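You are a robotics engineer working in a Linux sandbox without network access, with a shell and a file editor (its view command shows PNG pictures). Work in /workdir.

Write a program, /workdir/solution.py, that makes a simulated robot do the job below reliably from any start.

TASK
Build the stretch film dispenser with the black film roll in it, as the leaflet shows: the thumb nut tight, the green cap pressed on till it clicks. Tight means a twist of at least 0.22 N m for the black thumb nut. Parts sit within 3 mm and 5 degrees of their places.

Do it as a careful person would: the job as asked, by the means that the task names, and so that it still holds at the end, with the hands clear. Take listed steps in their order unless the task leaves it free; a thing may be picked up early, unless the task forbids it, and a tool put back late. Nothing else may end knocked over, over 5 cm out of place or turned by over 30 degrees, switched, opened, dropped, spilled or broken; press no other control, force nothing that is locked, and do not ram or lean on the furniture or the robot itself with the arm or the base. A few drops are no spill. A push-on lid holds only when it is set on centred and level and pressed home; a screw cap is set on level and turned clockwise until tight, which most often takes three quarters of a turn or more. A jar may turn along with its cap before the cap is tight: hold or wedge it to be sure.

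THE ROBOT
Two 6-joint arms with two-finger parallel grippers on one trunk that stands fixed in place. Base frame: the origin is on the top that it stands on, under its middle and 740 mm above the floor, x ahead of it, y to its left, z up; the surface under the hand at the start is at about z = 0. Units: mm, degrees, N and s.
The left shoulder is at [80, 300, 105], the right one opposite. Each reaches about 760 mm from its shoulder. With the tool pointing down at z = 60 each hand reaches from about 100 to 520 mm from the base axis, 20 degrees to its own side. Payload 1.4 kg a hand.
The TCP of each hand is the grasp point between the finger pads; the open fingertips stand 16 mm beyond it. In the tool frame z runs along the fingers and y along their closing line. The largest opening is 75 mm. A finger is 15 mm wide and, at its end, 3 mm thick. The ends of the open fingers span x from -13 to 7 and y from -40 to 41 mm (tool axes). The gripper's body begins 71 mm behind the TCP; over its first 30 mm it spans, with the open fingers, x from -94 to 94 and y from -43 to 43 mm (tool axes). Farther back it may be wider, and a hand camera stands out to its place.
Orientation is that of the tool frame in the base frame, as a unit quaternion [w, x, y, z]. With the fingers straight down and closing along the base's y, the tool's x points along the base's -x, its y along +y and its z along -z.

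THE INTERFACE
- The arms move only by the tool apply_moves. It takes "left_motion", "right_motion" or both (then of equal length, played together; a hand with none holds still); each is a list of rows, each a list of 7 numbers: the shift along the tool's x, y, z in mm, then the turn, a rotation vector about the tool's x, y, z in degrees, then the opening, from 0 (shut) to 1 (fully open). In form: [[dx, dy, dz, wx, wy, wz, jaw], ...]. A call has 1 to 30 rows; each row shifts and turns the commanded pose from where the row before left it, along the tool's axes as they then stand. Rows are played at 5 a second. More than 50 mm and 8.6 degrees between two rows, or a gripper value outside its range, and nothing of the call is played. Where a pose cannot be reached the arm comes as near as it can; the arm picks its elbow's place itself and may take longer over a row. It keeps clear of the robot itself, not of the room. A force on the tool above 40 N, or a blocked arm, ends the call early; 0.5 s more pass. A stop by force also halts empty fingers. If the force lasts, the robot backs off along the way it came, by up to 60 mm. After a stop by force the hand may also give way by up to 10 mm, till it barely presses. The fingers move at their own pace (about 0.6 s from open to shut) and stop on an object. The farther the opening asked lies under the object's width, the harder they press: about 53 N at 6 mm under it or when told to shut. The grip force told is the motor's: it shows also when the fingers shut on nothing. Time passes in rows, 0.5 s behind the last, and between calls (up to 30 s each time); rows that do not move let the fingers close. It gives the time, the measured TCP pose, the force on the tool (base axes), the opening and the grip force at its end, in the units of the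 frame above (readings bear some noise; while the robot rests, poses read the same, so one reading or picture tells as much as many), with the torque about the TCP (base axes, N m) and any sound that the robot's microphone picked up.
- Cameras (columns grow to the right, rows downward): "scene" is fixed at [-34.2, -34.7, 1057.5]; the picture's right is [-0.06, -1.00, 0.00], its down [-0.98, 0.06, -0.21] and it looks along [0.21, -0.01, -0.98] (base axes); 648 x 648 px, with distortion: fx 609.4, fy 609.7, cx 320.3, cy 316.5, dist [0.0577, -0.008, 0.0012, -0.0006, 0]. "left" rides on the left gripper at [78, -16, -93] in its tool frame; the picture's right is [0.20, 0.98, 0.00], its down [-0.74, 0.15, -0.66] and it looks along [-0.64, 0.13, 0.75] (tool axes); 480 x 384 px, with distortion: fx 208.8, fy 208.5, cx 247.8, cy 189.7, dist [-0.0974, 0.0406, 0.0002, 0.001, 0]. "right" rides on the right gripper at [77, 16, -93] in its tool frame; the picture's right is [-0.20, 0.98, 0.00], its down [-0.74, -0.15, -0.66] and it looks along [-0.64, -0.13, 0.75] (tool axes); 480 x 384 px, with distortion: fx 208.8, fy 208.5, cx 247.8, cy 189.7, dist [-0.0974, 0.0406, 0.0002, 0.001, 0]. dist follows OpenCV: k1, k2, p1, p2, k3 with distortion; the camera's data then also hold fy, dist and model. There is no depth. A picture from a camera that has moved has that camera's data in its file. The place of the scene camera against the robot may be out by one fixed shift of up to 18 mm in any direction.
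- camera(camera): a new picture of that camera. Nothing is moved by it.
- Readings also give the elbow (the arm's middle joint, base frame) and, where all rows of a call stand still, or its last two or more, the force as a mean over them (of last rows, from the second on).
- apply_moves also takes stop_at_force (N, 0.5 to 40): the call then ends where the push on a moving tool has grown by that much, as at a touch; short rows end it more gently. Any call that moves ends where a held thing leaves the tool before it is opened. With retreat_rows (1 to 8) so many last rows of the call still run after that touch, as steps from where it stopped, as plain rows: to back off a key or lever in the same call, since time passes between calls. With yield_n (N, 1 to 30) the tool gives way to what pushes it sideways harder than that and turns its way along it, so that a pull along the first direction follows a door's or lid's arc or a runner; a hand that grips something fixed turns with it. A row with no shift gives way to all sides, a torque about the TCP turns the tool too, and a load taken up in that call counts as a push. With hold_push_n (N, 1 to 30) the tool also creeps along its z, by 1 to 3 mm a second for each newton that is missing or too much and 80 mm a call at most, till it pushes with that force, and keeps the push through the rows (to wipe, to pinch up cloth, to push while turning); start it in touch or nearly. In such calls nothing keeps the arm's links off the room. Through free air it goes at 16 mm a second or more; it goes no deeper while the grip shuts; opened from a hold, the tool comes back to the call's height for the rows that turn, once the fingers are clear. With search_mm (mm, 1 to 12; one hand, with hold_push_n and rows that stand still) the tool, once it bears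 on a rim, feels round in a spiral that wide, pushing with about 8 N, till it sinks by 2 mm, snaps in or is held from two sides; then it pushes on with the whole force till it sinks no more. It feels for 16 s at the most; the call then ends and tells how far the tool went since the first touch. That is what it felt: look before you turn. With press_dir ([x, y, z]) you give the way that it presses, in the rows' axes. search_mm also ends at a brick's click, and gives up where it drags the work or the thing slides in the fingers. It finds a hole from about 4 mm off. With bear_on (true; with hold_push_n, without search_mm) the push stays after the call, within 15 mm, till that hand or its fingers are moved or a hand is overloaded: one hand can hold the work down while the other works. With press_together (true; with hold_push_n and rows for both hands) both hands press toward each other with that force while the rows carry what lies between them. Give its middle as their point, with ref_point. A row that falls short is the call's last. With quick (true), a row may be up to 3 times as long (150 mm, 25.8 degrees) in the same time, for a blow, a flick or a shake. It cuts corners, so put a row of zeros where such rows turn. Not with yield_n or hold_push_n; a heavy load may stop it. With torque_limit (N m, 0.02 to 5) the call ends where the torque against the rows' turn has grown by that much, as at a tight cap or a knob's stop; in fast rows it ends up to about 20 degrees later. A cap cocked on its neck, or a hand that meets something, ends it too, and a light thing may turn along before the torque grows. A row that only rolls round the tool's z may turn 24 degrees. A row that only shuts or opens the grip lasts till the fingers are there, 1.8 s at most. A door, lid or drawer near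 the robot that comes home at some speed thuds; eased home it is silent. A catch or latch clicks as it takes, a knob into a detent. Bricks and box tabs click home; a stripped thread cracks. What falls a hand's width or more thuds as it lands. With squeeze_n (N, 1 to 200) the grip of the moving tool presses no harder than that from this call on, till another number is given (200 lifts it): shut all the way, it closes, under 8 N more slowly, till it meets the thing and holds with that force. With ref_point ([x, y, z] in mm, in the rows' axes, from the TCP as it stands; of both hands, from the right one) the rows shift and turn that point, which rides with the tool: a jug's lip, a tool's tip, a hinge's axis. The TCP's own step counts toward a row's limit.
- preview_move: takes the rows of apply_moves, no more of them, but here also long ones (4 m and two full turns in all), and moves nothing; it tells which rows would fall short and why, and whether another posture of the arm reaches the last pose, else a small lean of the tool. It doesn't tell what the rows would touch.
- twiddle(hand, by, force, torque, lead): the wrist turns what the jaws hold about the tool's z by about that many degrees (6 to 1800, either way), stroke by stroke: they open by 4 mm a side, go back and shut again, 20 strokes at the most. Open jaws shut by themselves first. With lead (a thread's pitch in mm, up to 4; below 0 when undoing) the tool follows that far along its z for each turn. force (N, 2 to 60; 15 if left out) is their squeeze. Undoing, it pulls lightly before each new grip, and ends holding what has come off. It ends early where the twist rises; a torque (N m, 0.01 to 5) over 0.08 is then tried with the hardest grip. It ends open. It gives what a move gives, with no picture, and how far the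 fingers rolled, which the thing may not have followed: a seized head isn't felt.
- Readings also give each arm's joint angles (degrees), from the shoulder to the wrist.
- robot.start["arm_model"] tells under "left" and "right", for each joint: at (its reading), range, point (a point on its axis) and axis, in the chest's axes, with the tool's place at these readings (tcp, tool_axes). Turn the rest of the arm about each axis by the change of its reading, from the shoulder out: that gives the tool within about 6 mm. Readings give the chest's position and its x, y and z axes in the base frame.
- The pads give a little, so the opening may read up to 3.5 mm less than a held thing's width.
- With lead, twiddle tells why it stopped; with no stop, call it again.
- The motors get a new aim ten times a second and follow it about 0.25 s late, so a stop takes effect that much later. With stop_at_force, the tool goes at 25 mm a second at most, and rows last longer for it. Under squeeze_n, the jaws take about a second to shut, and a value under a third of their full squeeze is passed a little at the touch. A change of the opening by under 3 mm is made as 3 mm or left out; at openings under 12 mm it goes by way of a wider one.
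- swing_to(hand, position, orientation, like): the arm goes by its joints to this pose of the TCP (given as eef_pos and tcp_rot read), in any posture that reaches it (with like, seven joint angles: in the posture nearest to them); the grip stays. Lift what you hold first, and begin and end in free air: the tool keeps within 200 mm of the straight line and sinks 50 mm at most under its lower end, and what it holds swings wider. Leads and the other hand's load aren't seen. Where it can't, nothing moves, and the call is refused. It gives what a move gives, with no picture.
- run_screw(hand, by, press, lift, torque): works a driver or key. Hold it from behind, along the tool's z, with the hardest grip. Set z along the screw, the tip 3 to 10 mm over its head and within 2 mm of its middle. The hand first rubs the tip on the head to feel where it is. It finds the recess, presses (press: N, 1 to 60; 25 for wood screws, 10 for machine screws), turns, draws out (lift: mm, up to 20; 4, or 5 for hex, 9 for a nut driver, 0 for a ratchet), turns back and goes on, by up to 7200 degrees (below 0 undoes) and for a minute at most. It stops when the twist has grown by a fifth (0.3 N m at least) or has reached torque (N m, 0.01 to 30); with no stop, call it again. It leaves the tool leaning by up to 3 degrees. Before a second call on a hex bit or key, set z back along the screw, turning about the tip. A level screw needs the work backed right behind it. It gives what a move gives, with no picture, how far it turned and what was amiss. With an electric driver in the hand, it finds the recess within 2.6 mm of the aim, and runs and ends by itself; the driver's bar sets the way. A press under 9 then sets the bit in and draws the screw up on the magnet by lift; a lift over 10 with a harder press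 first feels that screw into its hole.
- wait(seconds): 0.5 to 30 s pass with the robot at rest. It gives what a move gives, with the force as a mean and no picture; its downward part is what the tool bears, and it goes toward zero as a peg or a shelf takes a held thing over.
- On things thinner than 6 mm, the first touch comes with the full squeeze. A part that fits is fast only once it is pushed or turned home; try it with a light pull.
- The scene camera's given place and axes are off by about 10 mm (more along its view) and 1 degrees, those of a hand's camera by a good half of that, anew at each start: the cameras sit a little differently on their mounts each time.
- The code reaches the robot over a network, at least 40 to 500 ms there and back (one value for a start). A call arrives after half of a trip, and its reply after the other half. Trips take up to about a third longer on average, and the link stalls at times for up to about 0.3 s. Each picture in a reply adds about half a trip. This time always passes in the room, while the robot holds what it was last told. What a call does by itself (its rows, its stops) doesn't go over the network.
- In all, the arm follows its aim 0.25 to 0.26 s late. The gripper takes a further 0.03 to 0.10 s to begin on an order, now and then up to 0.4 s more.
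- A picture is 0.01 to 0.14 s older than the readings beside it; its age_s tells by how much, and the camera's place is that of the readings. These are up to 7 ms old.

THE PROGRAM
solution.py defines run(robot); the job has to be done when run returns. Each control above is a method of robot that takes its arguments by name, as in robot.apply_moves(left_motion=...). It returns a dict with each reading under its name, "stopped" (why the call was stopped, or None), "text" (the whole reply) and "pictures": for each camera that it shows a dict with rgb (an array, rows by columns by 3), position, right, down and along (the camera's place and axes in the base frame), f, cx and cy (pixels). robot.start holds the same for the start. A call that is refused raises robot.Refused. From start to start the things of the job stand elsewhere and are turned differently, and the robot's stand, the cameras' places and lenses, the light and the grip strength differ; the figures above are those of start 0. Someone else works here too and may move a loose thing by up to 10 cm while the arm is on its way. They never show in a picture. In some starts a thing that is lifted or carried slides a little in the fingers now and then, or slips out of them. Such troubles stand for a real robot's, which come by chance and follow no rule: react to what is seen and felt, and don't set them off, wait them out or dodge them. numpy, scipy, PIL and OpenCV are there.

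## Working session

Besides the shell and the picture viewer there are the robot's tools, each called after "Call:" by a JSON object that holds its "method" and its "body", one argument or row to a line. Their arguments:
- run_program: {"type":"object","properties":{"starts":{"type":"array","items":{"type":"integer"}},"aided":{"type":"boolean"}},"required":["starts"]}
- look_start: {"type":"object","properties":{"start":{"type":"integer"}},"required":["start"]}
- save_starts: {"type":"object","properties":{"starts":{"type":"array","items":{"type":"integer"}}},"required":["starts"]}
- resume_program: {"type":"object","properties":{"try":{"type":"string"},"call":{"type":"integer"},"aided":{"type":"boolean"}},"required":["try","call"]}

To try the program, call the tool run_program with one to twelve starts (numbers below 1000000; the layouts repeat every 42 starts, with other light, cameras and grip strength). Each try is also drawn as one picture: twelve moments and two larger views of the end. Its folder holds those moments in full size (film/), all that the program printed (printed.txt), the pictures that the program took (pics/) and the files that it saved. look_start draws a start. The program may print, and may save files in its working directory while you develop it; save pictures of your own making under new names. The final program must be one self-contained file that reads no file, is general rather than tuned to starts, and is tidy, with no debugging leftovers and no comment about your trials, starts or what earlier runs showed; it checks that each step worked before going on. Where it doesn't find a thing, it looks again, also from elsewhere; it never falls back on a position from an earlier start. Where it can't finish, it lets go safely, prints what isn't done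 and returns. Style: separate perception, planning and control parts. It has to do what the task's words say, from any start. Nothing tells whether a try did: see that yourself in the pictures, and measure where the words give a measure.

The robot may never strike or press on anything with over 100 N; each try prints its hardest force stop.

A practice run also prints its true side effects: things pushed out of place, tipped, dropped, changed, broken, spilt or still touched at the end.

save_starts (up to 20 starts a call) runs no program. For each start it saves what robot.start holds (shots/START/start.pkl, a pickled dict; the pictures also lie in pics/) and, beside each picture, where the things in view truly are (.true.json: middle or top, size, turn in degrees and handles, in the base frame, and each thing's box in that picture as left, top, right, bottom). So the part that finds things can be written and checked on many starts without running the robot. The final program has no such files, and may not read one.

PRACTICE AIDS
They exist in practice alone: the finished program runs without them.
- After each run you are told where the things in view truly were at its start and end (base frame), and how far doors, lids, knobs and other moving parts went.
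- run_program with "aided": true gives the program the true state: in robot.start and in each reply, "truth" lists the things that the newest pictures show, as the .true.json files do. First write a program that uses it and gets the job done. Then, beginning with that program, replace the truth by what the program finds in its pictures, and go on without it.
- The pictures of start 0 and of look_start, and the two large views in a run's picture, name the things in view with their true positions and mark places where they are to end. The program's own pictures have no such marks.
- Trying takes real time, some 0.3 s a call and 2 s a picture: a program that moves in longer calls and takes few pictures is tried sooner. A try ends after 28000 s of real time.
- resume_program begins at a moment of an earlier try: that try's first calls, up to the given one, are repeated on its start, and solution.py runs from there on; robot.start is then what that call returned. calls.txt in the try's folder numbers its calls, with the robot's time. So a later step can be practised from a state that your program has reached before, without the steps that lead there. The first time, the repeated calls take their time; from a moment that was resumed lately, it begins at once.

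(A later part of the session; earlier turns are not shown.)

```bash
cd /workdir && cat src/s4* hooks.py; cat lg; ls runs | tail -12
```

```text
from s3_calibration import *  # BUILD: drop

# ======================================================================================
# Perception: finding things on the bench
# ======================================================================================


def resting(body, lean=0.0, heading=0.0, ground=0.0):
    """The pose of a body that lies on the ground with its middle over the origin and its axis leaned."""
    rotation = turn(heading * UP) @ turn([0, lean, 0])
    middle = rotation[:, 2] * body.height / 2
    return pose((-middle[0], -middle[1], ground - (body.hull @ rotation[2]).min()), rotation)


def spun(thing):
    """The thing, and for the nut also the other ways that its corners may point."""
    return [replace(thing, frame=thing.frame @ twist([0, 0, 0, 0, 0, angle]))
            for angle in ((0, 15, 30) if thing.body is NUT else (0,))]


class Chart:
    """The bench from above: the colours of several pictures, laid on level planes."""

    CELL = 3.0
    CELLS = np.mgrid[0:660:CELL, -600:600:CELL].transpose(1, 2, 0)

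    def __init__(self, calibration, views, screens=(), focus=None):
        """screens are known things: what lies behind them counts as not seen. focus: the one point of interest."""
        self.views, self.cameras, self.open, self.planes = views, [], [], {}
        for view in views:
            camera = calibration.camera(view)
            calibration.cover(view, np.inf if focus is None else carry(inverse(camera), focus)[2])
            hulls = [hull for thing in screens for hull in thing.hulls(camera)]
            self.cameras.append(camera)
            self.open.append(np.float32((view.covered | view.silhouette(hulls, border=5)) == 0))

    def share(self, colour, height):
        """For each cell of a plane, the share of the pictures that show a colour there, and their weight."""
        if (colour, height) not in self.planes:
            size = self.CELLS.shape[1::-1]
            coarse = cv2.resize(self.CELLS, None, fx=0.25, fy=0.25, interpolation=cv2.INTER_AREA)
            coarse = np.dstack([coarse, np.full(coarse.shape[:2], height)])
            total = weight = 0
            for view, camera, shown in zip(self.views, self.cameras, self.open):
                points = carry(inverse(camera), coarse)
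                distance = np.linalg.norm(points, axis=-1)
                worth = np.maximum(camera[2, 3] - height, 0) / distance * (points[..., 2] > 0.4 * distance)
                worth *= np.minimum(2 * view.focal[0] / distance, 1.2) ** 2
                pixels = cv2.resize(np.float32(view.project(points)), size)
                worth = cv2.resize(np.float32(worth), size) * cv2.remap(shown, pixels, None, cv2.INTER_LINEAR)
                total = total + worth * cv2.remap(view.likeness(colour), pixels, None, cv2.INTER_LINEAR)
                weight = weight + worth
            self.planes[colour, height] = total / (weight + 0.02), weight
        return self.planes[colour, height]

    def response(self, body, frame, colour):
        """For each cell, how well a body with this pose about it explains a colour: inside it, and none around it."""
        hull = carry(frame, body.hull)
        reach = int(np.abs(hull[:, :2]).max() / self.CELL) + 6
        aside = Placed(body, frame).aside(self.CELL * np.mgrid[-reach:reach + 1, -reach:reach + 1].transpose(1, 2, 0))
        kernels = [np.float32(kernel / kernel.sum()) for kernel in (aside < 0, (aside > 3) & (aside < 13))]
        low, tall, scores = hull[:, 2].min(), np.ptp(hull[:, 2]), []
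        for level in (0.6,) if tall < 40 else (0.2, 0.55, 0.85):
            share, weight = self.share(colour, 3 * round((low + level * tall) / 3))
            seen = np.minimum(weight * 10, 1)
            inside, around = (cv2.filter2D(share * seen, -1, kernel) / np.maximum(cv2.filter2D(seen, -1, kernel), 0.6)
                              for kernel in kernels)
            scores.append(inside * (1 - around))
        return np.mean(scores, axis=0)

    def match(self, thing, colour):
        """From 0 to 1, how well a thing's silhouettes match a colour in the pictures."""
        total = weight = 0
        for view, camera, shown in zip(self.views, self.cameras, self.open):
            distance = np.linalg.norm(camera[:3, 3] - thing.middle)
            slack = int(np.ceil(5 * view.focal[0] / distance))
            inside = view.silhouette(thing.hulls(camera))
            if inside.any():
                shown = shown * (view.silhouette(thing.hulls(camera, thing.body.marks)) == 0)
                x, y, width, height = cv2.boundingRect(grown(inside, 3 * slack + 2))
                window = np.s_[y:y + height, x:x + width]
                inside, seen, likeness = inside[window], shown[window], (view.likeness(colour) * shown)[window]
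                around, means = grown(inside, 2 * slack + 1) - grown(inside, 1), []
                for kernel, like in ((inside, likeness), (around, likeness * (1 - view.likeness(MAT)[window]))):
                    sums = [cv2.matchTemplate(np.pad(image, slack), np.float32(kernel), cv2.TM_CCORR) for image in (like, seen)]
                    means.append(sums[0] / np.maximum(sums[1], 5))
                worth = min(2 * view.focal[0] / distance, 1.2) ** 2 * seen[inside > 0].mean() ** 2
                total += worth * (means[0] * (1 - means[1]) ** 2).max()
                weight += worth
        return total / (weight + 0.03 * len(self.views))

    def find(self, body, colour, rests):
        """The body at its likeliest pose, or None. rests are poses, each with a mask of the cells where it can be."""
        peaks = []
        for frame, allowed in rests:
            if allowed.any():
                response = self.response(body, frame, colour) * allowed
                for cell in np.argwhere((response > 0.12) & (response == ndimage.maximum_filter(response, 11))):
                    peaks.append((response[tuple(cell)], Placed(body, shifted(frame, (*self.CELLS[tuple(cell)], 0)))))
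        things = [thing for _, thing in sorted(peaks, key=lambda peak: -peak[0])[:6]]
        things = [replace(thing, support=self.match(thing, colour)) for thing in things]
        return max(things, key=lambda thing: thing.support, default=None)

    def clutter(self, allowed):
        """Points that fill all that stands on the bench and is neither mat nor one of the screens."""
        standing, points = allowed, []
        for height in range(6, 160, 12):
            share, weight = self.share(MAT, height)
            standing = ndimage.binary_opening(standing & (share < 0.3) & (weight > 0.15), np.ones((3, 3)))
            cells = self.CELLS[::2, ::2][standing[::2, ::2]]
            points.append(np.c_[cells, np.full(len(cells), height)])
        return np.concatenate(points)


class Bench:
    """What is known of the bench: the fixtures, the loose parts, the mounted parts and the clutter."""

    FAINT, HELD, PLAIN, SURE = 0.15, 0.42, 0.5, 0.68

    def __init__(self, calibration):
        self.calibration = calibration
        self.mats = {}
        self.loose, self.mounted = {}, {}
        self.clutter = np.empty((0, 3))
        feet = np.array([np.linalg.norm(Chart.CELLS - chain.foot[:2], axis=-1) for chain in calibration.chains.values()])
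        self.off_robot = (feet.min(0) > 115) & (np.linalg.norm(Chart.CELLS, axis=-1) > 65)
        self.in_reach = self.off_robot & (feet.min(0) < 600)

    @property
    def base(self):
        return self.calibration.fixture(BASE)

    def fixtures(self):
        return [Placed(body, self.calibration.fixture(body)) for body in self.calibration.fixtures]

    def stack(self):
        return [Placed(part.body, self.base @ frame) for part, frame in self.mounted.items()]

    def others(self, part=None):
        return self.stack() + [thing for other, thing in self.loose.items() if other is not part]

    def learn_mat(self, views):
        """Takes each camera's colour for the mat from what it shows most on the bench."""
        cells = Chart.CELLS[30:160:4, 80:320:4].reshape(-1, 2)
        samples = {view.name: [] for view in views}
        for view in views:
            self.calibration.cover(view)
            points = carry(inverse(self.calibration.camera(view)), np.c_[cells, np.zeros(len(cells))])
            pixels = view.project(points)
            samples[view.name].append(view.at(view.tones, pixels[view.shows(pixels) & (points[:, 2] > 0)]))
        for name, tones in samples.items():
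            tones = np.concatenate(tones)
            for reach in (0.3, 0.1, 0.05):
                tones = tones[np.linalg.norm((tones - np.median(tones, axis=0))[:, :2], axis=1) < reach]
            self.mats[name] = np.median(tones, axis=0)
        for view in views:
            view.mat = self.mats[view.name]

    def find_fixture(self, body, colour, chart):
        plate = Body(body.name, body.solids[:1])
        found = chart.find(plate, colour, [(resting(plate, 0, yaw), self.in_reach) for yaw in range(-90, 90, 5)])
        if found:
            self.calibration.set_fixture(body, found.frame)
        return found

    def find_fixtures(self, views):
        """Finds the base and the board, and calibrates the arms and the cameras on them."""
        earlier = self.base if BASE in self.calibration.fixtures else None
        if earlier is not None:
            self.calibration.loosen(BASE, (6, 6, 2))
            if self.calibration.calibrate(views, self.stack(), [BASE]) >= 4:
                return True
        chart = Chart(self.calibration, views)
        self.find_fixture(BOARD, TAN, chart)
        if not self.find_fixture(BASE, BLUE, chart):
            return False
        trial = self.calibration.twin()
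        trial.calibrate(views, [])
        ways = [trial.fixture(BASE), trial.fixture(BASE) @ resting(BASE, 0, 180)]
        for body, frame in ((body, trial.fixture(body)) for body in trial.fixtures):
            if body is BASE and self.mounted:
                frame = max(ways, key=lambda way: way[:3, 0] @ earlier[:3, 0])
            elif body is BASE:
                frame = max(ways, key=lambda way: sum(
                    trial.fit(view, [Placed(BASE, way)], fixtures=[]).refine().result.merit for view in views))
            self.calibration.set_fixture(body, frame)
        return self.calibration.calibrate(views, self.stack()) >= 2

    def grounds(self, part, allowed):
        """The heights at which a part may rest, each with the cells where that can be."""
        on = {thing.body: thing.aside(Chart.CELLS) < 0 for thing in self.fixtures()}
        board = on.get(BOARD, np.zeros_like(allowed))
        if part.colour == TAN:
            allowed = allowed & ~ndimage.binary_dilation(board, iterations=3)
        levels = ((0, ~board & ~on[BASE]), (BOARD_TOP, board), (BASE_TOP, on[BASE] | board & part.oblong))
        return [(height, allowed & cells) for height, cells in levels]

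    def spot(self, part, chart, allowed):
        """A part's rough pose by its colour, away from the other parts, or None."""
        for other in self.others(part):
            allowed = allowed & (other.aside(Chart.CELLS) > 3)
        grounds, found = self.grounds(part, allowed & self.in_reach), []
        standing = [(0, yaw) for yaw in range(0, 180, 10 if part.oblong else 180)]
        lying = [(90, yaw) for yaw in range(0, 180, 15) if part.body.height > 1.5 * part.width]
        for turns in (standing, lying):
            rests = [(resting(part.body, *angles, height), cells) for height, cells in grounds for angles in turns]
            if all(thing.support < self.PLAIN for thing in found):
                found += filter(None, [chart.find(part.body, part.colour, rests)])
        return max((thing for thing in found if thing.support > self.FAINT), key=lambda thing: thing.support, default=None)

    def find_parts(self, views):
        """Finds all parts that are not mounted, the large ones first, and then the clutter."""
        chart = Chart(self.calibration, views, self.stack())
        self.loose = {}
        for part in sorted(PARTS, key=lambda part: -part.width * part.body.height):
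            found = None if part in self.mounted else self.spot(part, chart, self.in_reach)
            if found:
                self.loose[part] = found
        self.clutter = Chart(self.calibration, views, self.fixtures() + self.others()).clutter(self.off_robot)

    def ground(self, place):
        """The height of what lies under a place."""
        tops = {BASE: BASE_TOP, BOARD: BOARD_TOP}
        return max([0.0] + [tops[thing.body] for thing in self.fixtures() if thing.aside(place) < 0])

    def fitted(self, chart, part, trials, **options):
        """The best of the fits to a picture that start from some poses of a part. Its support weighs edges and colour."""
        view, best = chart.views[0], (-np.inf, None, None)
        for trial in trials:
            fit = self.calibration.fit(view, [trial], self.others(part), **options).search(tries=2)
            thing = fit.found()
            thing.support *= 0.7 + 0.3 * np.sqrt(chart.match(thing, part.colour))
            best = max(best, (thing.support + 0.002 * fit.result.merit, thing, fit), key=lambda entry: entry[0])
        return best[1:]

    def examine(self, view, part, guess, doubt):
        """A loose part's pose in a close picture, or None. It is sought at the guess first, then in all its rests."""
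        chart = Chart(self.calibration, [view], self.stack(), guess.middle)
        loose = (doubt, doubt, 1.5), (6, 6, 6)
        if guess.lean < 20:
            guess, loose = guess.upright(), ((doubt, doubt, 4 if part.oblong else 0.5), (0, 0, 8 * part.angular))
        thing, fit = self.fitted(chart, part, [trial.doubted(*loose) for trial in spun(guess)], fixtures=[])
        if thing.support < (self.SURE if doubt > 5 else self.PLAIN):
            rough = self.spot(part, chart, np.linalg.norm(Chart.CELLS - guess.middle[:2], axis=-1) < 130)
            if rough:
                other, other_fit = self.fitted(chart, part, self.rests(part, rough), fixtures=[])
                if other.support > thing.support + 0.04:
                    thing, fit = other, other_fit
        if thing.support < self.PLAIN:
            return None
        if thing.support > self.SURE and thing.lean < 1:
            self.calibration.adopt(fit)
            thing = replace(fit.found(), support=thing.support)
        self.loose[part] = thing.flipped() if part.reversible and thing.lean > 90 else thing
        return self.loose[part]

    def rests(self, part, rough):
        """Poses in which a part might rest at about a place: as seen, leaning, lying, or upside down."""
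        rests = [trial.doubted((5, 5, 1), (0, 0, 8)) for trial in spun(rough)]
        rests.append(rough.doubted((5, 5, 2), (8, 8, 8)))
        shift = (*rough.middle[:2], 0)
        turns = [(90, 0), (90, 45), (90, 90), (90, 135)] + [(180, 0)] * (not part.reversible)
        turns += [(lean, heading) for lean in ((45,) if part.reversible else (35, 70, 110)) for heading in range(0, 360, 45)]
        for lean, heading in [] if part.oblong else turns:
            frame = shifted(resting(part.body, lean, heading, self.ground(shift)), shift)
            rests.append(Placed(part.body, frame).doubted((5, 5, 1.5), (12, 12, 12)))
        return rests

    def follow_base(self, view, blockers):
        """Corrects the base's place from a picture, and tells whether that shows it."""
        self.calibration.cover(view)
        self.calibration.loosen(BASE, (6, 6, 2))
        for solve in (PictureFit.refine, PictureFit.search_by_colour):
            fit = solve(self.calibration.fit(view, blockers=self.stack() + blockers, on_base=True))
            share, count = fit.support(BASE)
            if share > 0.5 and count > 20:
                self.calibration.adopt(fit)
                return True
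        return False

    def measure(self, views, part, guess):
        """A part's pose against the base from several pictures in turn, or None if none of them shows it."""
        seen = []
        for view in views:
            chart = Chart(self.calibration, [view], focus=guess.middle)
            trials = [guess] if seen else spun(guess)
            thing, fit = self.fitted(chart, part, trials, fixtures=[BASE], on_base=True)
            before = self.base
            if thing.support > self.HELD:
                self.calibration.adopt(fit)
                guess = replace(thing, frame=self.base @ inverse(before) @ thing.frame).seen_from(view.told[:3, 3])
                seen.append(thing.support)
        return replace(guess, support=max(seen)) if seen else None
# ---- development hooks (not part of the final program) ----
import pickle as _pk, time as _time, os as _os, traceback as _tb, functools as _ft
np.set_printoptions(suppress=True,linewidth=200,precision=1)
_S=dict(n=0,t=0,truth={},calls=0,log=None,job=None,tape=[])
def _log(*a): print('%4d %5.0f'%(_S['calls'],_S['t']),*a,file=_S['log'],flush=True)
def _short(p): return dict(zip([q.name for q in PARTS],'cork yellow roll red roller bar collar nut cap'.split())).get(p.name,p.name)
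def _pack_view(v): return dict(name=v.name,stance={k:tuple(s) for k,s in v.stance.items()},png=cv2.imencode('.png',v.rgb.astype(np.uint8),[cv2.IMWRITE_PNG_COMPRESSION,1])[1],focal=v.focal,centre=v.centre,dist=v.distortion,told=v.told,mat=v.mat,shade=v.shade,truth=getattr(v,'truth',None))
def _pack(x):
    if isinstance(x,View): return ('view',_pack_view(x))
    if isinstance(x,Placed): return ('placed',x.body.name,x.frame,x.doubt,x.support)
    if isinstance(x,Part): return ('part',x.name)
    if isinstance(x,list): return ('list',[_pack(y) for y in x])
    return ('raw',x)
def _state(b):
    c=b.calibration; return dict(values=c.values.copy(),cov=c.covariance.copy(),fix={k.name:v for k,v in c.fixtures.items()},mats=b.mats,loose={p.name:_pack(t) for p,t in b.loose.items()},mounted={p.name:f for p,f in b.mounted.items()},clutter=b.clutter)
def _snap(cls,name,say):
    old=getattr(cls,name)
    def new(self,*a,**k):
        n=_S['n']; _S['n']+=1; t0=_time.process_time()
        _pk.dump(dict(call=name,state=_state(self),args=[_pack(x) for x in a]),open(f'd/{n:03d}_{name}.pkl','wb'))
        b0=self.base if BASE in self.calibration.fixtures else None; r=old(self,*a,**k); _log(f'  #{n} {name}',say(self,r,b0,*a),'%.1fs'%(_time.process_time()-t0)); return r
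    setattr(cls,name,new)
def _tr(part):
    t=_S['truth'].get(part.name); b=_S['truth'].get(BASE.name)
    return '' if not t or not b else f"truth {np.array(t['centre'][:2])-b['centre'][:2]} z{t['foot_top_z'][0]} tilt{t['tilt']} byaw{b['yaw']} b{b['centre'][:2]}"
def _rel(b,r):
    f=inverse(b.base)@r.frame; return f'in base {f[:3,3]} axis {np.degrees(f[:2,2])}'+(' yaw %.1f'%bearing(f[:,0]) if r.body is BAR else '')
_snap(Bench,'examine',lambda b,r,b0,v,p,g,*a:f'{_short(p)} '+('NONE' if r is None else f'moved {r.middle-g.middle} lean {r.lean:.0f} sup {r.support:.2f} rel {r.middle[:2]-b.base[:2,3]} ')+_tr(p))
_snap(Bench,'measure',lambda b,r,b0,v,p,g,*a:f'{_short(p)} '+('NONE' if r is None else f'moved {r.position-g.position} {_rel(b,r)} sup {r.support:.2f} ')+_tr(p))
_snap(Bench,'follow_base',lambda b,r,b0,v,*a:f'{v.name} {r} {untwist(inverse(b0)@b.base)[[0,1,5]]}')
_snap(Bench,'find_fixtures',lambda b,r,b0,*a:f'{r} {b.base[:2,3]} {bearing(b.base[:,0]):.0f}')
_snap(Bench,'find_parts',lambda b,r,b0,*a:' '.join(f'{_short(p)}{t.middle[:2].round()}{100*t.support:.0f}' for p,t in b.loose.items()))
def _trace(cls,name,say=lambda s,r,*a:''):
    old=getattr(cls,name)
    def new(self,*a,**k):
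        t0=_time.process_time()
        try: r=old(self,*a,**k)
        except Setback as e: _log(name,'SETBACK',e); raise
        _log(name,say(self,r,*a),'%.0fs'%(_time.process_time()-t0)); return r
    setattr(cls,name,new)
_trace(Handler,'plan_fetch',lambda s,r,p:f'{_short(p)} {r[0].side} cost {r[0].cost:.1f} tilt {np.degrees(np.arctan2(-r[0].held[0,2],-r[0].held[2,2])):.0f} head {bearing(r[0].frame[:,1])-90:.0f} gap {r[0].gap} '+('DETOUR' if r[1] else ''))
_trace(Handler,'reach_for',lambda s,r,p:f'at {carry(s.rig.tool(r[0].side),PAD)-s.bench.loose[p].position}')
_trace(Handler,'take',lambda s,r,p:f'gap {s.rig.gap(s.load.side)}')
_trace(Handler,'set_down')
_trace(Builder,'bring_over',lambda s,r:f'{r} {s.eyes}')
_trace(Builder,'align',lambda s,r,*a:f'{a[2]} off {s.carried().position-carry(r,s.load.held[:3,3])}')
_trace(Builder,'thread',lambda s,r,*a:f'foot {s.foot():.1f}')
_trace(Builder,'lower',lambda s,r,*a:f'to {a[1]} {_rel(s.bench,s.carried())}')
for _n in ('tighten','press','recover'): _trace(Builder,_n)
_trace(Builder,'attempt',lambda s,r,p:f'=========== {_short(p)} {r}')
class _Robot:
    def __init__(s,robot): s.r=robot; s.start=robot.start; s.Refused=robot.Refused
    def __getattr__(s,name):
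        def call(**k):
            r=getattr(s.r,name)(**k); _S['calls']+=1; _S['t']=r.get('t',_S['t'])
            tr=r.get('truth') or []
            for t in (tr.get('things',[]) if isinstance(tr,dict) else tr): _S['truth'][t['name']]=t
            if name=='preview_move':
                if 'short' in r['text']: _log('    veto',r['text'][:150])
            elif name!='camera':
                extra=[l for l in r['text'].split('\n') if not l.startswith(('left_','right_','left joints','right joints','chest','t:'))]
                if extra: _log('    >>',[x for x in k if 'motion' in x],extra)
                for sd in SIDES:
                    if np.linalg.norm(r[sd+'_force'])>18: _log('    force',sd,r[sd+'_force'])
            return r
        return call
_pic=Rig.picture
def _picture(self,name):
    v=_pic(self,name); v.truth=dict(_S['truth']); return v
Rig.picture=_picture
_run=run
def run(robot):
    _os.makedirs('d',exist_ok=True); _S['log']=open('log.txt','w'); _pk.dump({k:v for k,v in robot.start.items() if k!='text'},open('start.pkl','wb')); t0=_time.time()
    try: _run(_Robot(robot))
    except BaseException: _log(_tb.format_exc()); raise
    print('real %.0f cpu %.0f robot %.0f'%(_time.time()-t0,_time.process_time(),_S['t']))
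Builder.ATTEMPTS=2
#!/bin/bash
# lg run [from] : shortened log
cut -c1-210 $(ls -d runs/$1* | head -1)/log.txt | sed -e 's/byaw.*\] / /' -e 's/np.float64(\([0-9]*\.[0-9]\)[0-9]*)/\1/g' -e 's/  */ /g' -e 's/\[ /[/g' -e 's/ \]/]/g' | awk -v f=${2:-0} -v t=${3:-99999} '$1>=f && $1<=t || !($1+0>0)'
033_start0
034_start0
035_start0
036_start0
036_start1
036_start2
037_start1
038_start1
039_start3
039_start4
040_start5
040_start6
```

```bash
cd /workdir && ./lg 039_start3 700 | tail -60; echo ------; ./lg 039_start4 700 | tail -50
```

```text
 703 996 reach_for at [-3.5 3.5 8.4] 11s
 707 1003 take gap 16.6 12s
 713 1014 #100 follow_base right True [-1.5 -3.3 -0.3] 0.1s
 713 1014 bring_over Mounting(cost=0.5, yaw=280, release=172) ['left', 'right'] 0s
 715 1014 #101 measure cap NONEtruth [2. -41.] z211.0 tilt39 0.4s
 715 1014 #102 measure cap moved [-1.8 0.5 13.4] in base [-0.7 -38.9 233.2] axis [-11.3 9.1] sup 0.93 truth [2. -41.] z211.0 tilt39 0.4s
 716 1017 >> ['left_motion'] ['left hand out of reach, approached as far as the arm can: row 2 (row 2: the arm would meet the other arm; short by 3.0 mm and 1.0 degrees)']
 720 1022 veto right hand would fall short: row 7, 8, 9, 10, 11, 12, 13, 14 (row 7: the arm would meet the other arm; short by 66.0 mm and 5.0 degrees; no clear post
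 722 1022 veto right hand would fall short: row 7, 8, 9, 10, 11, 12, 13, 14 (row 7: the arm would meet the other arm; short by 83.0 mm and 6.0 degrees; no clear post
 725 1022 veto left hand would fall short: row 10, 11, 12 (row 10: the arm would meet the robot's body; short by 25.0 mm and 0.0 degrees; no clear posture reaches th
 726 1022 veto left hand would fall short: row 10, 11, 12, 13 (row 10: the arm would meet the robot's body; short by 6.0 mm and 2.0 degrees; no clear posture reaches
 727 1022 veto left hand would fall short: row 10, 11 (row 10: the arm would meet the robot's body; short by 22.0 mm and 0.0 degrees; no clear posture reaches the la
 728 1022 veto left hand would fall short: row 11 (row 11: the arm would meet the robot's body; short by 14.0 mm and 0.0 degrees; no clear posture reaches the last p
 737 1042 set_down 1s
 771 1104 #103 find_fixtures True [299.8 72.3] 1 6.5s
 778 1125 #104 measure cap NONEtruth [-125. 26.] z0.0 tilt0 0.6s
 778 1125 #105 find_parts cap[174. 96.]80 1.8s
 778 1125 recover 13s
 780 1125 plan_fetch cap left cost 0.2 tilt 25 head -45 gap 36 1s
 783 1134 #106 examine cap moved [-5.2 2.3 2.7] lean 37 sup 0.72 rel [-131. 26.] truth [-125. 26.] z0.0 tilt0 5.6s
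 784 1134 veto right hand would fall short: row 7, 8, 9, 10, 11, 12, 13, 14, 15 (row 7: the arm would meet the other arm; short by 72.0 mm and 10.0 degrees; no clear
 785 1134 veto right hand would fall short: row 7, 8, 9, 10, 11, 12, 13, 14, 15 (row 7: the arm would meet the other arm; short by 64.0 mm and 9.0 degrees; no clear 
 786 1134 veto right hand would fall short: row 7, 8, 9, 10, 11, 12, 13, 14, 15 (row 7: the arm would meet the other arm; short by 54.0 mm and 8.0 degrees; no clear 
 787 1134 veto right hand would fall short: row 7, 8, 9, 10, 11, 12, 13, 14, 15 (row 7: the arm would meet the other arm; short by 40.0 mm and 6.0 degrees; no clear 
 789 1134 veto right hand would fall short: row 13, 14, 15, 16, 17, 18, 19, 20, 21 (row 13: the arm would meet the other arm; short by 20.0 mm and 4.0 degrees; no cl
 790 1134 veto right hand would fall short: row 6, 7, 8, 9, 10, 11, 12, 13, 14 (row 6: the arm would meet the other arm; short by 13.0 mm and 2.0 degrees; no clear p
 791 1134 veto right hand would fall short: row 6, 7, 8, 9, 10, 11, 12, 13, 14 (row 6: the arm would meet the other arm; short by 13.0 mm and 2.0 degrees; no clear p
 792 1134 veto right hand would fall short: row 7, 8, 9, 10, 11, 12, 13, 14 (row 7: the arm would meet the other arm; short by 50.0 mm and 4.0 degrees; no clear post
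 794 1134 veto right hand would fall short: row 6, 7, 8, 9, 10, 11, 12, 13, 14 (row 6: the arm would meet the other arm; short by 11.0 mm and 1.0 degrees; no clear p
 797 1134 veto right hand would fall short: row 7, 8, 9, 10, 11, 12, 13, 14, 15 (row 7: the arm would meet the other arm; short by 72.0 mm and 10.0 degrees; no clear
 798 1134 veto right hand would fall short: row 7, 8, 9, 10, 11, 12, 13, 14, 15 (row 7: the arm would meet the other arm; short by 64.0 mm and 9.0 degrees; no clear 
 799 1134 veto right hand would fall short: row 7, 8, 9, 10, 11, 12, 13, 14, 15 (row 7: the arm would meet the other arm; short by 77.0 mm and 10.0 degrees; no clear
 800 1134 veto right hand would fall short: row 7, 8, 9, 10, 11, 12, 13, 14, 15 (row 7: the arm would meet the other arm; short by 54.0 mm and 8.0 degrees; no clear 
 801 1134 plan_fetch cap left cost 1.0 tilt -1 head -28 gap 36 DETOUR 4s
 803 1146 #107 examine cap moved [3.7 -3.6 -0.1] lean 32 sup 0.77 rel [-127.3 22.4] truth [-125. 26.] z0.0 tilt0 0.2s
 810 1153 #108 examine cap moved [1. 1. -1.4] lean 28 sup 0.74 rel [-126.3 23.3] truth [-125. 26.] z0.0 tilt0 0.2s
 814 1157 reach_for at [-4.1 1.9 8.9] 11s
 818 1164 take gap 16.6 11s
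 832 1180 set_down 0s
 835 1185 plan_fetch cap left cost 0.2 tilt 25 head -75 gap 36 1s
 841 1195 #109 examine cap moved [0.2 7.4 -1.3] lean 13 sup 0.96 rel [-129.8 -63.6] truth [-130. -59.] z0.0 tilt0 5.6s
 842 1195 veto right hand would fall short: row 6, 7, 8, 9, 10, 11, 12, 13, 14 (row 6: the arm would meet the other arm; short by 50.0 mm and 4.0 degrees; no clear p
 843 1195 veto right hand would fall short: row 6, 7, 8, 9, 10, 11, 12, 13, 14 (row 6: the arm would meet the other arm; short by 54.0 mm and 4.0 degrees; no clear p
 844 1195 veto right hand would fall short: row 5, 6, 7, 8, 9, 10, 11, 12, 13, 14 (row 5: the arm would meet the other arm; short by 5.0 mm and 1.0 degrees; no clear
 845 1195 veto right hand would fall short: row 6, 7, 8, 9, 10, 11, 12, 13, 14 (row 6: the arm would meet the other arm; short by 80.0 mm and 12.0 degrees; no clear 
 846 1195 veto right hand would fall short: row 6, 7, 8, 9, 10, 11, 12, 13, 14 (row 6: the arm would meet the other arm; short by 68.0 mm and 7.0 degrees; no clear p
 847 1195 plan_fetch cap left cost 0.3 tilt 26 head -60 gap 36 1s
 849 1204 #110 examine cap moved [3.9 -4. -1.7] lean 0 sup 0.80 rel [-125.9 -67.6] truth [-130. -59.] z0.0 tilt0 0.2s
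 850 1204 veto right hand would fall short: row 7, 8, 9, 10, 11, 12, 13, 14 (row 7: the arm would meet the other arm; short by 65.0 mm and 5.0 degrees; no clear post
 851 1204 plan_fetch cap left cost 0.2 tilt 25 head -75 gap 36 1s
 853 1206 #111 examine cap moved [-4.5 6.1 5.6] lean 16 sup 0.87 rel [-130.4 -61.4] truth [-130. -59.] z0.0 tilt0 5.9s
 855 1206 veto right hand would fall short: row 6, 7, 8, 9, 10, 11, 12, 13, 14 (row 6: the arm would meet the other arm; short by 73.0 mm and 11.0 degrees; no clear 
 856 1206 plan_fetch cap left cost 0.4 tilt 26 head -57 gap 36 0s
 860 1220 #112 examine cap moved [3.5 -2.4 -2.6] lean 0 sup 0.80 rel [-126.9 -63.8] truth [-130. -59.] z0.0 tilt0 0.2s
 861 1220 veto right hand would fall short: row 7, 8, 9, 10, 11, 12, 13, 14 (row 7: the arm would meet the other arm; short by 54.0 mm and 4.0 degrees; no clear post
 862 1220 plan_fetch cap left cost 0.2 tilt 25 head -75 gap 36 1s
 866 1228 #113 examine cap moved [-5.1 5.5 2.9] lean 38 sup 0.75 rel [-132. -58.3] truth [-130. -59.] z0.0 tilt0 5.9s
 866 1228 reach_for SETBACK the green end cap does not stay in its place
 866 1228 take SETBACK the green end cap does not stay in its place
 866 1228 attempt =========== cap False 78s
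------
 701 1102 #94 examine cap moved [-9.6 3.2 4.1] lean 44 sup 0.86 rel [159.2 81.3] truth [166. 76.] z0.0 tilt0 6.9s
 707 1102 plan_fetch cap left cost 1.4 tilt -8 head -23 gap 36 DETOUR 2s
 709 1114 #95 examine cap moved [-2. -1.2 0.5] lean 49 sup 0.82 rel [157.3 80.] truth [166. 76.] z0.0 tilt0 0.3s
 713 1118 #96 examine cap moved [0.1 0.1 -2.] lean 51 sup 0.56 rel [157.3 80.1] truth [166. 76.] z0.0 tilt0 0.2s
 716 1122 reach_for at [-7.3 2.2 5.9] 11s
 721 1130 take gap 16.0 11s
 733 1146 set_down 0s
 735 1151 plan_fetch cap right cost 0.2 tilt 25 head 60 gap 36 0s
 738 1158 #97 examine cap moved [1.3 -11.8 0.4] lean 96 sup 0.81 rel [-122.2 -106.9] truth [-122. -111.] z-3.0 tilt87 6.0s
 740 1158 plan_fetch cap right cost 2.1 tilt 78 head 80 gap 36 0s
 744 1172 #98 examine cap moved [-2.3 -3.8 0.1] lean 97 sup 0.78 rel [-124.6 -110.6] truth [-122. -111.] z-3.0 tilt87 0.3s
 749 1177 #99 examine cap moved [-0.5 1.3 0.3] lean 96 sup 0.86 rel [-125.1 -109.3] truth [-122. -111.] z-3.0 tilt87 0.3s
 754 1183 reach_for at [1.9 9.1 2.6] 7s
 758 1191 take gap 16.2 8s
 765 1201 #100 follow_base left True [0.4 -2. 0.3] 0.1s
 765 1201 bring_over Mounting(cost=0.0, yaw=140, release=172) ['right', 'left'] 0s
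 767 1201 #101 measure cap moved [1.4 0.2 -1.3] in base [0.1 -39.2 217.9] axis [-1.7 1.] sup 0.63 truth [0. -40.] z212.0 tilt177 0.5s
 768 1204 lower to 194.0 in base [-0.3 -42.3 193.8] axis [0.1 -0.1] 0s
 770 1204 #102 measure cap moved [0.1 -0. 0.2] in base [-0.1 -42.1 194.] axis [0. -0.1] sup 0.53 truth [0. -43.] z188.0 tilt177 0.6s
 775 1208 #103 measure cap NONEtruth [0. -45.] z180.0 tilt177 0.5s
 775 1208 #104 measure cap NONEtruth [0. -45.] z180.0 tilt177 0.3s
 775 1208 align SETBACK the green end cap is not to be seen in the hand
 775 1208 thread SETBACK the green end cap is not to be seen in the hand
 775 1208 attempt =========== cap False 52s
 782 1214 veto right hand would fall short: row 12, 13, 14, 15 (row 12: the arm would meet the robot's body; short by 14.0 mm and 0.0 degrees; no clear posture reach
 783 1214 veto right hand would fall short: row 11, 12, 13, 14 (row 11: the arm would meet the robot's body; short by 21.0 mm and 0.0 degrees; no clear posture reach
 784 1214 veto right hand would fall short: row 12, 13, 14 (row 12: the arm would meet the robot's body; short by 26.0 mm and 0.0 degrees; no clear posture reaches t
 799 1236 set_down 1s
```

```bash
cd /workdir && ./lg 040_start5 700 | tail -90
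```

```text
 783 1209 lower to 172 in base [3.8 -43.9 179.2] axis [-2.6 -1.5] 0s
 784 1211 >> ['right_motion'] ['heard: thud']
 787 1212 #105 measure cap NONEtruth [118. -41.] z0.0 tilt180 0.5s
 823 1288 #106 find_fixtures True [305.6 13.6] -1 6.7s
 832 1312 #107 measure cap NONEtruth [118. -41.] z0.0 tilt180 0.5s
 832 1312 #108 find_parts cap[426. -30.]81 1.6s
 832 1312 recover 9s
 833 1312 plan_fetch cap right cost 0.3 tilt 25 head 45 gap 36 1s
 837 1323 #109 examine cap moved [-2.2 1.7 0.3] lean 0 sup 0.74 rel [118.1 -41.9] truth [118. -41.] z0.0 tilt180 0.2s
 838 1323 plan_fetch cap right cost 0.3 tilt 25 head 45 gap 36 1s
 840 1326 #110 examine cap moved [-3.5 -2.6 0.9] lean 38 sup 0.82 rel [114.6 -44.5] truth [118. -41.] z0.0 tilt180 5.8s
 846 1326 veto left hand would fall short: row 6, 7, 8, 9, 10, 11, 12, 13, 14 (row 6: the arm would meet the other arm; short by 26.0 mm and 2.0 degrees; another pos
 849 1326 plan_fetch cap right cost 1.5 tilt -8 head 35 gap 36 DETOUR 4s
 851 1339 #111 examine cap moved [-0.1 0.6 0.] lean 41 sup 0.73 rel [114.6 -43.9] truth [118. -41.] z0.0 tilt180 0.3s
 855 1344 #112 examine cap moved [0.4 -0.7 -0.8] lean 35 sup 0.51 rel [114.9 -44.6] truth [118. -41.] z0.0 tilt180 0.3s
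 857 1347 reach_for at [-4.7 -2. 7.] 12s
 861 1355 take gap 16.8 12s
 875 1373 set_down 1s
 879 1378 plan_fetch cap right cost 0.2 tilt 25 head 60 gap 36 1s
 883 1388 #113 examine cap moved [4. 6.7 2.6] lean 68 sup 0.72 rel [-113.2 -6.3] truth [-113. -11.] z-5.0 tilt143 5.4s
 884 1388 veto left hand would fall short: row 6, 7, 8, 9, 10, 11, 12, 13, 14, 15 (row 6: the arm would meet the other arm; short by 52.0 mm and 6.0 degrees; no clea
 885 1388 veto left hand would fall short: row 6, 7, 8, 9, 10, 11, 12, 13, 14, 15 (row 6: the arm would meet the other arm; short by 50.0 mm and 6.0 degrees; no clea
 886 1388 veto left hand would fall short: row 6, 7, 8, 9, 10, 11, 12, 13, 14, 15 (row 6: the arm would meet the other arm; short by 46.0 mm and 6.0 degrees; no clea
 887 1388 veto left hand would fall short: row 5, 6, 7, 8, 9, 10, 11, 12, 13, 14 (row 5: the arm would meet the other arm; short by 19.0 mm and 2.0 degrees; no clear
 888 1388 veto left hand would fall short: row 5, 6, 7, 8, 9, 10, 11, 12, 13, 14 (row 5: the arm would meet the other arm; short by 15.0 mm and 2.0 degrees; no clear
 889 1388 veto left hand would fall short: row 5, 6, 7, 8, 9, 10, 11, 12, 13, 14 (row 5: the arm would meet the other arm; short by 9.0 mm and 1.0 degrees; no clear 
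 890 1388 veto left hand would fall short: row 6, 7, 8, 9, 10, 11, 12, 13, 14 (row 6: the arm would meet the other arm; short by 75.0 mm and 10.0 degrees; no clear p
 891 1388 plan_fetch cap right cost 1.8 tilt -32 head 63 gap 36 1s
 893 1398 #114 examine cap moved [1.2 1.5 -0.] lean 55 sup 0.76 rel [-112. -4.8] truth [-113. -11.] z-5.0 tilt143 5.5s
 898 1409 #115 examine cap moved [-1.4 -1.6 -0.2] lean 55 sup 0.68 rel [-113.3 -6.4] truth [-113. -11.] z-5.0 tilt143 0.2s
 903 1415 reach_for at [-5.8 -6.9 4.6] 13s
 907 1423 take gap 16.5 13s
 912 1436 #116 follow_base left True [0.6 0.4 0.7] 0.1s
 912 1436 bring_over Mounting(cost=0.6, yaw=10, release=172) ['right', 'left'] 0s
 914 1436 #117 measure cap moved [1.1 -4.5 1.] in base [-0.4 -46.6 217.5] axis [0.3 1.2] sup 0.65 truth [2. -47.] z210.0 tilt77 0.5s
 915 1438 lower to 194.0 in base [-0.3 -43.7 192.6] axis [0.7 0.1] 0s
 917 1438 #118 measure cap moved [0.4 -0.6 0.7] in base [0.4 -44.3 193.3] axis [0.7 1.1] sup 0.67 truth [2. -44.] z185.0 tilt76 0.5s
 923 1444 #119 measure cap moved [0.2 -0.3 0.7] in base [0.1 -43.4 187.2] axis [0.1 0.1] sup 0.66 truth [2. -43.] z178.0 tilt75 0.5s
 923 1444 align (0, 0) off [0. -0.4 1.2] 1s
 928 1450 #120 measure cap moved [0.4 -0.5 0.7] in base [-0.2 -43.4 191.4] axis [-0. -0.3] sup 0.66 truth [2. -43.] z182.0 tilt74 0.4s
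 936 1457 #121 measure cap moved [0.2 0.5 0.7] in base [0.1 -42.6 186.5] axis [-0. 0.6] sup 0.80 truth [1. -43.] z176.0 tilt75 0.4s
 936 1457 align (0, 0) off [0.1 0.4 0.5] 1s
 941 1464 #122 measure cap moved [0.3 -0.2 0.6] in base [-1.3 -41. 190.6] axis [-0.1 -0.1] sup 0.86 truth [0. -41.] z179.0 tilt74 0.5s
 947 1469 #123 measure cap moved [-0.5 1.1 0.5] in base [1.1 -41.5 187.4] axis [-0.1 -0.1] sup 0.86 truth [1. -41.] z176.0 tilt74 0.4s
 950 1473 align (1.8, 0) off [-0.2 0.2 0.7] 1s
 955 1478 #124 measure cap moved [0.7 -0.9 0.6] in base [2.3 -47.6 186.4] axis [0.7 1.] sup 0.86 truth [3. -48.] z174.0 tilt74 0.5s
 964 1486 #125 measure cap moved [0.4 -0.8 0.5] in base [-2.3 -42.4 188.1] axis [0.1 -0.6] sup 0.92 truth [-2. -42.] z176.0 tilt73 0.7s
 971 1494 align (-1.8, 0) off [-1.1 0.2 1.2] 1s
 976 1500 #126 measure cap moved [0. 1.3 0.5] in base [-1.3 -38.2 187.9] axis [0.1 -1.1] sup 0.86 truth [-1. -38.] z176.0 tilt72 0.4s
 985 1508 #127 measure cap moved [-0.3 0.4 0.6] in base [-1.6 -40.8 187.7] axis [-0. -0.2] sup 0.91 truth [-1. -41.] z176.0 tilt73 0.7s
 992 1516 align (0, 1.8) off [-0.5 -0.1 0.5] 1s
 997 1521 #128 measure cap moved [0. -1.1 0.3] in base [0.6 -42.3 187.] axis [0.8 -0.7] sup 0.91 truth [1. -42.] z175.0 tilt73 0.5s
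1006 1529 #129 measure cap moved [0.1 -0.7 0.2] in base [-0.2 -46. 186.5] axis [0.2 -0.1] sup 0.91 truth [0. -44.] z175.0 tilt74 0.4s
1013 1537 align (0, -1.8) off [-0.6 -0.3 0.5] 1s
1014 1539 force right [0.4, -6.7, 17.5]
1016 1542 thread SETBACK the green end cap does not go on
1016 1542 attempt =========== cap False 64s
1021 1550 Traceback (most recent call last):
 File "solution.py", line 2067, in free_hands
 self.rise(self.load.side)
 ~~~~~~~~~^^^^^^^^^^^^^^^^
 File "solution.py", line 1733, in rise
 self.rig.go(side, *self.planner.column(side, self.rig.tool(side), self.ceiling(side)), stride=20)
 ~~~~~~~~~~~^^^^^^^^^^^^^^^^^^^^^^^^^^^^^^^^^^^^^^^^^^^^^^^^^^^^^^^^^^^^^^^^^^^^^^^^^^^^^^^^^^^^^^
 File "solution.py", line 1658, in go
 raise Setback(f"the {side} hand did not get where it was sent")
<run_path>.Setback: the right hand did not get where it was sent

During handling of the above exception, another exception occurred:

Traceback (most recent call last):
 File "solution.py", line 2193, in run
 try: _run(_Robot(robot))
 ~~~~^^^^^^^^^^^^^^^
 File "solution.py", line 2117, in run
 builder.free_hands()
 ~~~~~~~~~~~~~~~~~~^^
 File "solution.py", line 2072, in free_hands
 self.release()
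 ~~~~~~~~~~~~^^
 File "solution.py", line 1845, in release
 self.rise(side)
 ~~~~~~~~~^^^^^^
 File "solution.py", line 1733, in rise
 self.rig.go(side, *self.planner.column(side, self.rig.tool(side), self.ceiling(side)), stride=20)
 ~~~~~~~~~~~^^^^^^^^^^^^^^^^^^^^^^^^^^^^^^^^^^^^^^^^^^^^^^^^^^^^^^^^^^^^^^^^^^^^^^^^^^^^^^^^^^^^^^
 File "solution.py", line 1658, in go
 raise Setback(f"the {side} hand did not get where it was sent")
<run_path>.Setback: the right hand did not get where it was sent
```

```bash
cd /workdir && cat dbg.py dev.py mont.py ed.py build.py; ./lg 039_start3 660 704; ./lg 039_start4 670 702;  ./lg 040_start5 745 790
```

```text
from dev import *
# replays recorded perception calls and draws the chosen fits: dbg.py run n [n...]
ims=[];names=[]
of=Bench.fitted
def fitted(s,chart,part,trials,**k):
    t,f=of(s,chart,part,trials,**k); m=chart.match(t,part.colour); print('   ',f.view.name,len(trials),'sup %.2f colour %.2f met %.0f/%.0f'%(t.support,m,f.result.met[0],f.result.count[0]),'lean %.0f'%t.lean,t.middle,f.result.met[1:],f.result.count[1:])
    im=draw(f); ims.append(im if FULL else cv2.resize(around(draw(f,4),f,SZ,4),(440,440),interpolation=cv2.INTER_AREA)); names.append(f'{N} {f.view.name} {t.support:.2f}'); return t,f
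SZ=int(os.environ.get("SZ",55)); Bench.fitted=fitted; FULL='full' in sys.argv
for N in [int(a) for a in sys.argv[2:] if a!='full']:
    B,call,a=snap(sys.argv[1],N); print(N,call); r=getattr(B,call)(*a)
mont(ims,names,min(len(ims),2 if FULL else 4),.6 if FULL else .7,'v/m.png')
# helpers for offline work
import sys,pickle,glob,json,time,os; sys.path.insert(0,'/workdir/src'); sys.path.insert(0,'/workdir')
for _m in sorted(glob.glob('/workdir/src/s*.py')): exec('from %s import *'%os.path.basename(_m)[:-3])
from mont import mont
np.set_printoptions(suppress=True,linewidth=200,precision=2)
KEY=dict(zip('cork yellow roll red roller bar collar nut cap'.split(),PARTS)); SHORT={p.name:k for k,p in KEY.items()}
def quat(q): return Rotation.from_quat([q[1],q[2],q[3],q[0]]).as_matrix()
def stance_of(r): return {s:Stance(pose(r[s+'_eef_pos'],quat(r[s+'_tcp_rot'])),np.array(r[s+'_joint angles'])[Chain.JOINTS],r[s+'_finger_gap']) for s in SIDES}
def load(fn):
    d=pickle.load(open(fn,'rb')); return View(d['cam'],d['pic'],{k:Stance(*v) for k,v in d['stance'].items()}),d
def draw(f,sc=2,gamma=.7,crop=None):
    v=f.view; im=cv2.resize((255*(v.rgb[:,:,::-1]/255)**gamma).astype(np.uint8),None,fx=sc,fy=sc,interpolation=cv2.INTER_CUBIC)
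    e,px,n,own,_=f.scene(v).samples(f.result.values)
    if len(px):
        off,st=v.nearest_edges(px,n,e.tint,.8)
        for p,o,s in zip(px,off,st): cv2.circle(im,tuple(((p+.5)*sc-.5).round().astype(int)),1,(0,255,255) if abs(o)<.8 and s>.22 else (255,0,255),-1)
    return im if crop is None else im[crop[1]*sc:crop[3]*sc,crop[0]*sc:crop[2]*sc]
NAMED={b.name:b for b in [BASE,BOARD]+[p.body for p in PARTS]}; PART={p.name:p for p in PARTS}
def unpack(x):
    k=x[0]
    if k=='view':
        d=x[1]; R=d['told']; v=View(d['name'],dict(rgb=cv2.imdecode(d['png'],1),f=d['focal'][0],fy=d['focal'][1],cx=d['centre'][0],cy=d['centre'][1],dist=d['dist'],right=R[:3,0],down=R[:3,1],along=R[:3,2],position=R[:3,3]),{k:Stance(*s) for k,s in d['stance'].items()}); v.mat=d['mat']; v.shade=d.get('shade',1.2); v.truth=d['truth']; return v
    if k=='placed': return Placed(NAMED[x[1]],*x[2:])
    if k=='part': return PART[x[1]]
    if k=='list': return [unpack(y) for y in x[1]]
    return x[1]
def snap(run,n):
    """bench, call name and arguments of a recorded perception call"""
    run=glob.glob(f'/workdir/runs/{run}*')[0] if not os.path.isdir(run) else run; d=pickle.load(open(glob.glob(f'{run}/d/{n:03d}_*')[0],'rb')); st=pickle.load(open(run+'/start.pkl','rb')); s=d['state']
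    C=Calibration({k:Chain(st,k) for k in SIDES}); C.values,C.covariance,C.fixtures=s['values'],s['cov'],{NAMED[k]:v for k,v in s['fix'].items()}
    B=Bench(C); B.mats,B.loose,B.mounted,B.clutter=s['mats'],{PART[k]:unpack(v) for k,v in s['loose'].items()},{PART[k]:v for k,v in s['mounted'].items()},s['clutter']
    return B,d['call'],[unpack(a) for a in d['args']]
def around(im,f,size=110,sc=2):
    v=f.view; c=v.project(carry(f.place(f.result.values)[0],(0,0,f.things[0].body.height/2))) if f.things else v.size/2; c=np.clip(c,size,v.size-size).astype(int); return im[(c[1]-size)*sc:(c[1]+size)*sc,(c[0]-size)*sc:(c[0]+size)*sc]
import sys,pickle,glob,numpy as np,cv2
def load(f):
    if f.endswith('pkl'): return pickle.load(open(f,'rb'))['pic']['rgb'][:,:,::-1].copy()
    return cv2.imread(f)
def mont(ims,names,cols,scale,out,gamma=1):
    T=[]
    for im,n in zip(ims,names):
        if gamma!=1: im=(255*(im/255.)**gamma).astype(np.uint8)
        im=cv2.resize(im,None,fx=scale,fy=scale,interpolation=cv2.INTER_CUBIC if scale>1 else cv2.INTER_AREA)
        cv2.putText(im,n,(4,14),0,.5,(0,255,255),1); T.append(im)
    h=max(t.shape[0] for t in T); w=max(t.shape[1] for t in T); rows=(len(T)+cols-1)//cols
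    W=np.zeros((rows*h,cols*w,3),np.uint8)
    for i,t in enumerate(T): W[i//cols*h:i//cols*h+t.shape[0],i%cols*w:i%cols*w+t.shape[1]]=t
    cv2.imwrite(out,W)
if __name__=='__main__':
    cols=int(sys.argv[1]); scale=float(sys.argv[2]); fs=sys.argv[3:]
    mont([load(f) for f in fs],[f.split('/')[-1][:-4] for f in fs],cols,scale,'v/m.png',.8)
def ed(n,*pairs):
    import glob
    f=glob.glob(f'/workdir/src/s{n}_*.py')[0] if isinstance(n,int) else n; s=open(f).read()
    for a,b in zip(pairs[::2],pairs[1::2]):
        assert s.count(a)==1,(f,s.count(a),a); s=s.replace(a,b)
    open(f,'w').write(s)
import glob,sys,re
text='\n'.join(''.join(l for l in open(f) if '# BUILD: drop' not in l) for f in sorted(glob.glob('/workdir/src/s*.py')))
text=re.sub(r'\n{4,}','\n\n\n',text)
if len(sys.argv)>1: text+='\n\n'+open('/workdir/hooks.py').read()
open('/workdir/solution.py','w').write(text); compile(text,'s','exec'); print(text.count('\n'),'lines')
 671 958 set_down 0s
 674 962 plan_fetch cap left cost 0.2 tilt 25 head -75 gap 36 1s
 679 973 #96 examine cap moved [-0.4 -8.7 -0.3] lean 0 sup 0.68 rel [-130.2 -82.4] truth [-130. -75.] z0.0 tilt0 0.3s
 680 973 plan_fetch cap left cost 0.2 tilt 25 head -75 gap 36 1s
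 682 975 #97 examine cap moved [-3.5 4.9 3.] lean 40 sup 0.76 rel [-133.7 -77.6] truth [-130. -75.] z0.0 tilt0 7.2s
 683 975 veto right hand would fall short: row 6, 7, 8, 9, 10, 11, 12, 13, 14, 15 (row 6: the arm would meet the other arm; short by 27.0 mm and 3.0 degrees; no cle
 684 975 veto right hand would fall short: row 6, 7, 8, 9, 10, 11, 12, 13, 14, 15 (row 6: the arm would meet the other arm; short by 28.0 mm and 4.0 degrees; no cle
 685 975 veto right hand would fall short: row 5, 6, 7, 8, 9, 10, 11, 12, 13, 14 (row 5: the arm would meet the other arm; short by 3.0 mm and 0.0 degrees; no clear
 686 975 veto right hand would fall short: row 6, 7, 8, 9, 10, 11, 12, 13, 14 (row 6: the arm would meet the other arm; short by 74.0 mm and 10.0 degrees; no clear 
 687 975 veto right hand would fall short: row 6, 7, 8, 9, 10, 11, 12, 13, 14 (row 6: the arm would meet the other arm; short by 70.0 mm and 9.0 degrees; no clear p
 688 975 veto right hand would fall short: row 6, 7, 8, 9, 10, 11, 12, 13, 14 (row 6: the arm would meet the other arm; short by 65.0 mm and 10.0 degrees; no clear 
 689 975 veto right hand would fall short: row 6, 7, 8, 9, 10, 11, 12, 13, 14 (row 6: the arm would meet the other arm; short by 57.0 mm and 9.0 degrees; no clear p
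 691 975 veto right hand would fall short: row 5, 6, 7, 8, 9, 10, 11, 12, 13 (row 5: the arm would meet the other arm; short by 36.0 mm and 6.0 degrees; no clear po
 694 975 plan_fetch cap left cost 2.2 tilt -52 head -65 gap 36 1s
 698 990 #98 examine cap moved [0.9 -2.1 0.6] lean 33 sup 0.84 rel [-132.8 -79.6] truth [-130. -75.] z0.0 tilt0 0.3s
 701 993 #99 examine cap moved [-1.2 0.2 0.7] lean 30 sup 0.55 rel [-133.9 -79.5] truth [-130. -75.] z0.0 tilt0 0.3s
 703 996 reach_for at [-3.5 3.5 8.4] 11s
 695 1084 #92 find_fixtures True [314.2 15.] -0 7.2s
 695 1084 #93 find_parts cap[483. 93.]79 1.8s
 695 1084 recover 9s
 697 1084 plan_fetch cap left cost 0.6 tilt 32 head -30 gap 36 1s
 701 1102 #94 examine cap moved [-9.6 3.2 4.1] lean 44 sup 0.86 rel [159.2 81.3] truth [166. 76.] z0.0 tilt0 6.9s
 749 1174 #99 follow_base left True [0.1 -2.2 -0.2] 0.1s
 749 1174 bring_over Mounting(cost=0.5, yaw=260, release=172) ['right', 'left'] 0s
 751 1174 #100 measure cap moved [-2. 0.9 -0.5] in base [-2.2 -42.4 219.2] axis [0.5 -1.7] sup 0.75 truth [-1. -40.] z209.0 tilt143 0.6s
 752 1178 lower to 194.0 in base [-0.3 -44.9 191.8] axis [0.4 0.3] 0s
 754 1178 #101 measure cap moved [-0.6 0.6 -0.6] in base [-1. -44.4 191.3] axis [0.8 0.1] sup 0.90 truth [1. -43.] z182.0 tilt143 0.4s
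 763 1186 #102 measure cap moved [-0.3 0.4 -0.4] in base [0.1 -44.1 186.7] axis [0.4 -0.4] sup 0.86 truth [2. -43.] z178.0 tilt144 0.4s
 764 1188 align (0, 0) off [-0.4 0.2 0.9] 1s
 769 1193 #103 measure cap moved [2.4 -0.2 -0.2] in base [1.4 -43.9 189.4] axis [-0.6 -0.1] sup 0.70 truth [4. -43.] z185.0 tilt149 0.5s
 777 1200 #104 measure cap moved [0.2 -0.4 -0.2] in base [0.5 -43.7 186.5] axis [-0. -0.] sup 0.76 truth [3. -43.] z182.0 tilt148 0.4s
 778 1202 align (0, 0) off [-0. -0.2 0.6] 1s
 781 1207 thread foot 178.7 2s
 783 1209 lower to 172 in base [3.8 -43.9 179.2] axis [-2.6 -1.5] 0s
 784 1211 >> ['right_motion'] ['heard: thud']
 787 1212 #105 measure cap NONEtruth [118. -41.] z0.0 tilt180 0.5s
 File "solution.py", line 2067, in free_hands
 self.rise(self.load.side)
 ~~~~~~~~~^^^^^^^^^^^^^^^^
 File "solution.py", line 1733, in rise
 self.rig.go(side, *self.planner.column(side, self.rig.tool(side), self.ceiling(side)), stride=20)
 ~~~~~~~~~~~^^^^^^^^^^^^^^^^^^^^^^^^^^^^^^^^^^^^^^^^^^^^^^^^^^^^^^^^^^^^^^^^^^^^^^^^^^^^^^^^^^^^^^
 File "solution.py", line 1658, in go
 raise Setback(f"the {side} hand did not get where it was sent")
<run_path>.Setback: the right hand did not get where it was sent

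During handling of the above exception, another exception occurred:

Traceback (most recent call last):
 File "solution.py", line 2193, in run
 try: _run(_Robot(robot))
 ~~~~^^^^^^^^^^^^^^^
 File "solution.py", line 2117, in run
 builder.free_hands()
 ~~~~~~~~~~~~~~~~~~^^
 File "solution.py", line 2072, in free_hands
 self.release()
 ~~~~~~~~~~~~^^
 File "solution.py", line 1845, in release
 self.rise(side)
 ~~~~~~~~~^^^^^^
 File "solution.py", line 1733, in rise
 self.rig.go(side, *self.planner.column(side, self.rig.tool(side), self.ceiling(side)), stride=20)
 ~~~~~~~~~~~^^^^^^^^^^^^^^^^^^^^^^^^^^^^^^^^^^^^^^^^^^^^^^^^^^^^^^^^^^^^^^^^^^^^^^^^^^^^^^^^^^^^^^
 File "solution.py", line 1658, in go
 raise Setback(f"the {side} hand did not get where it was sent")
<run_path>.Setback: the right hand did not get where it was sent
```

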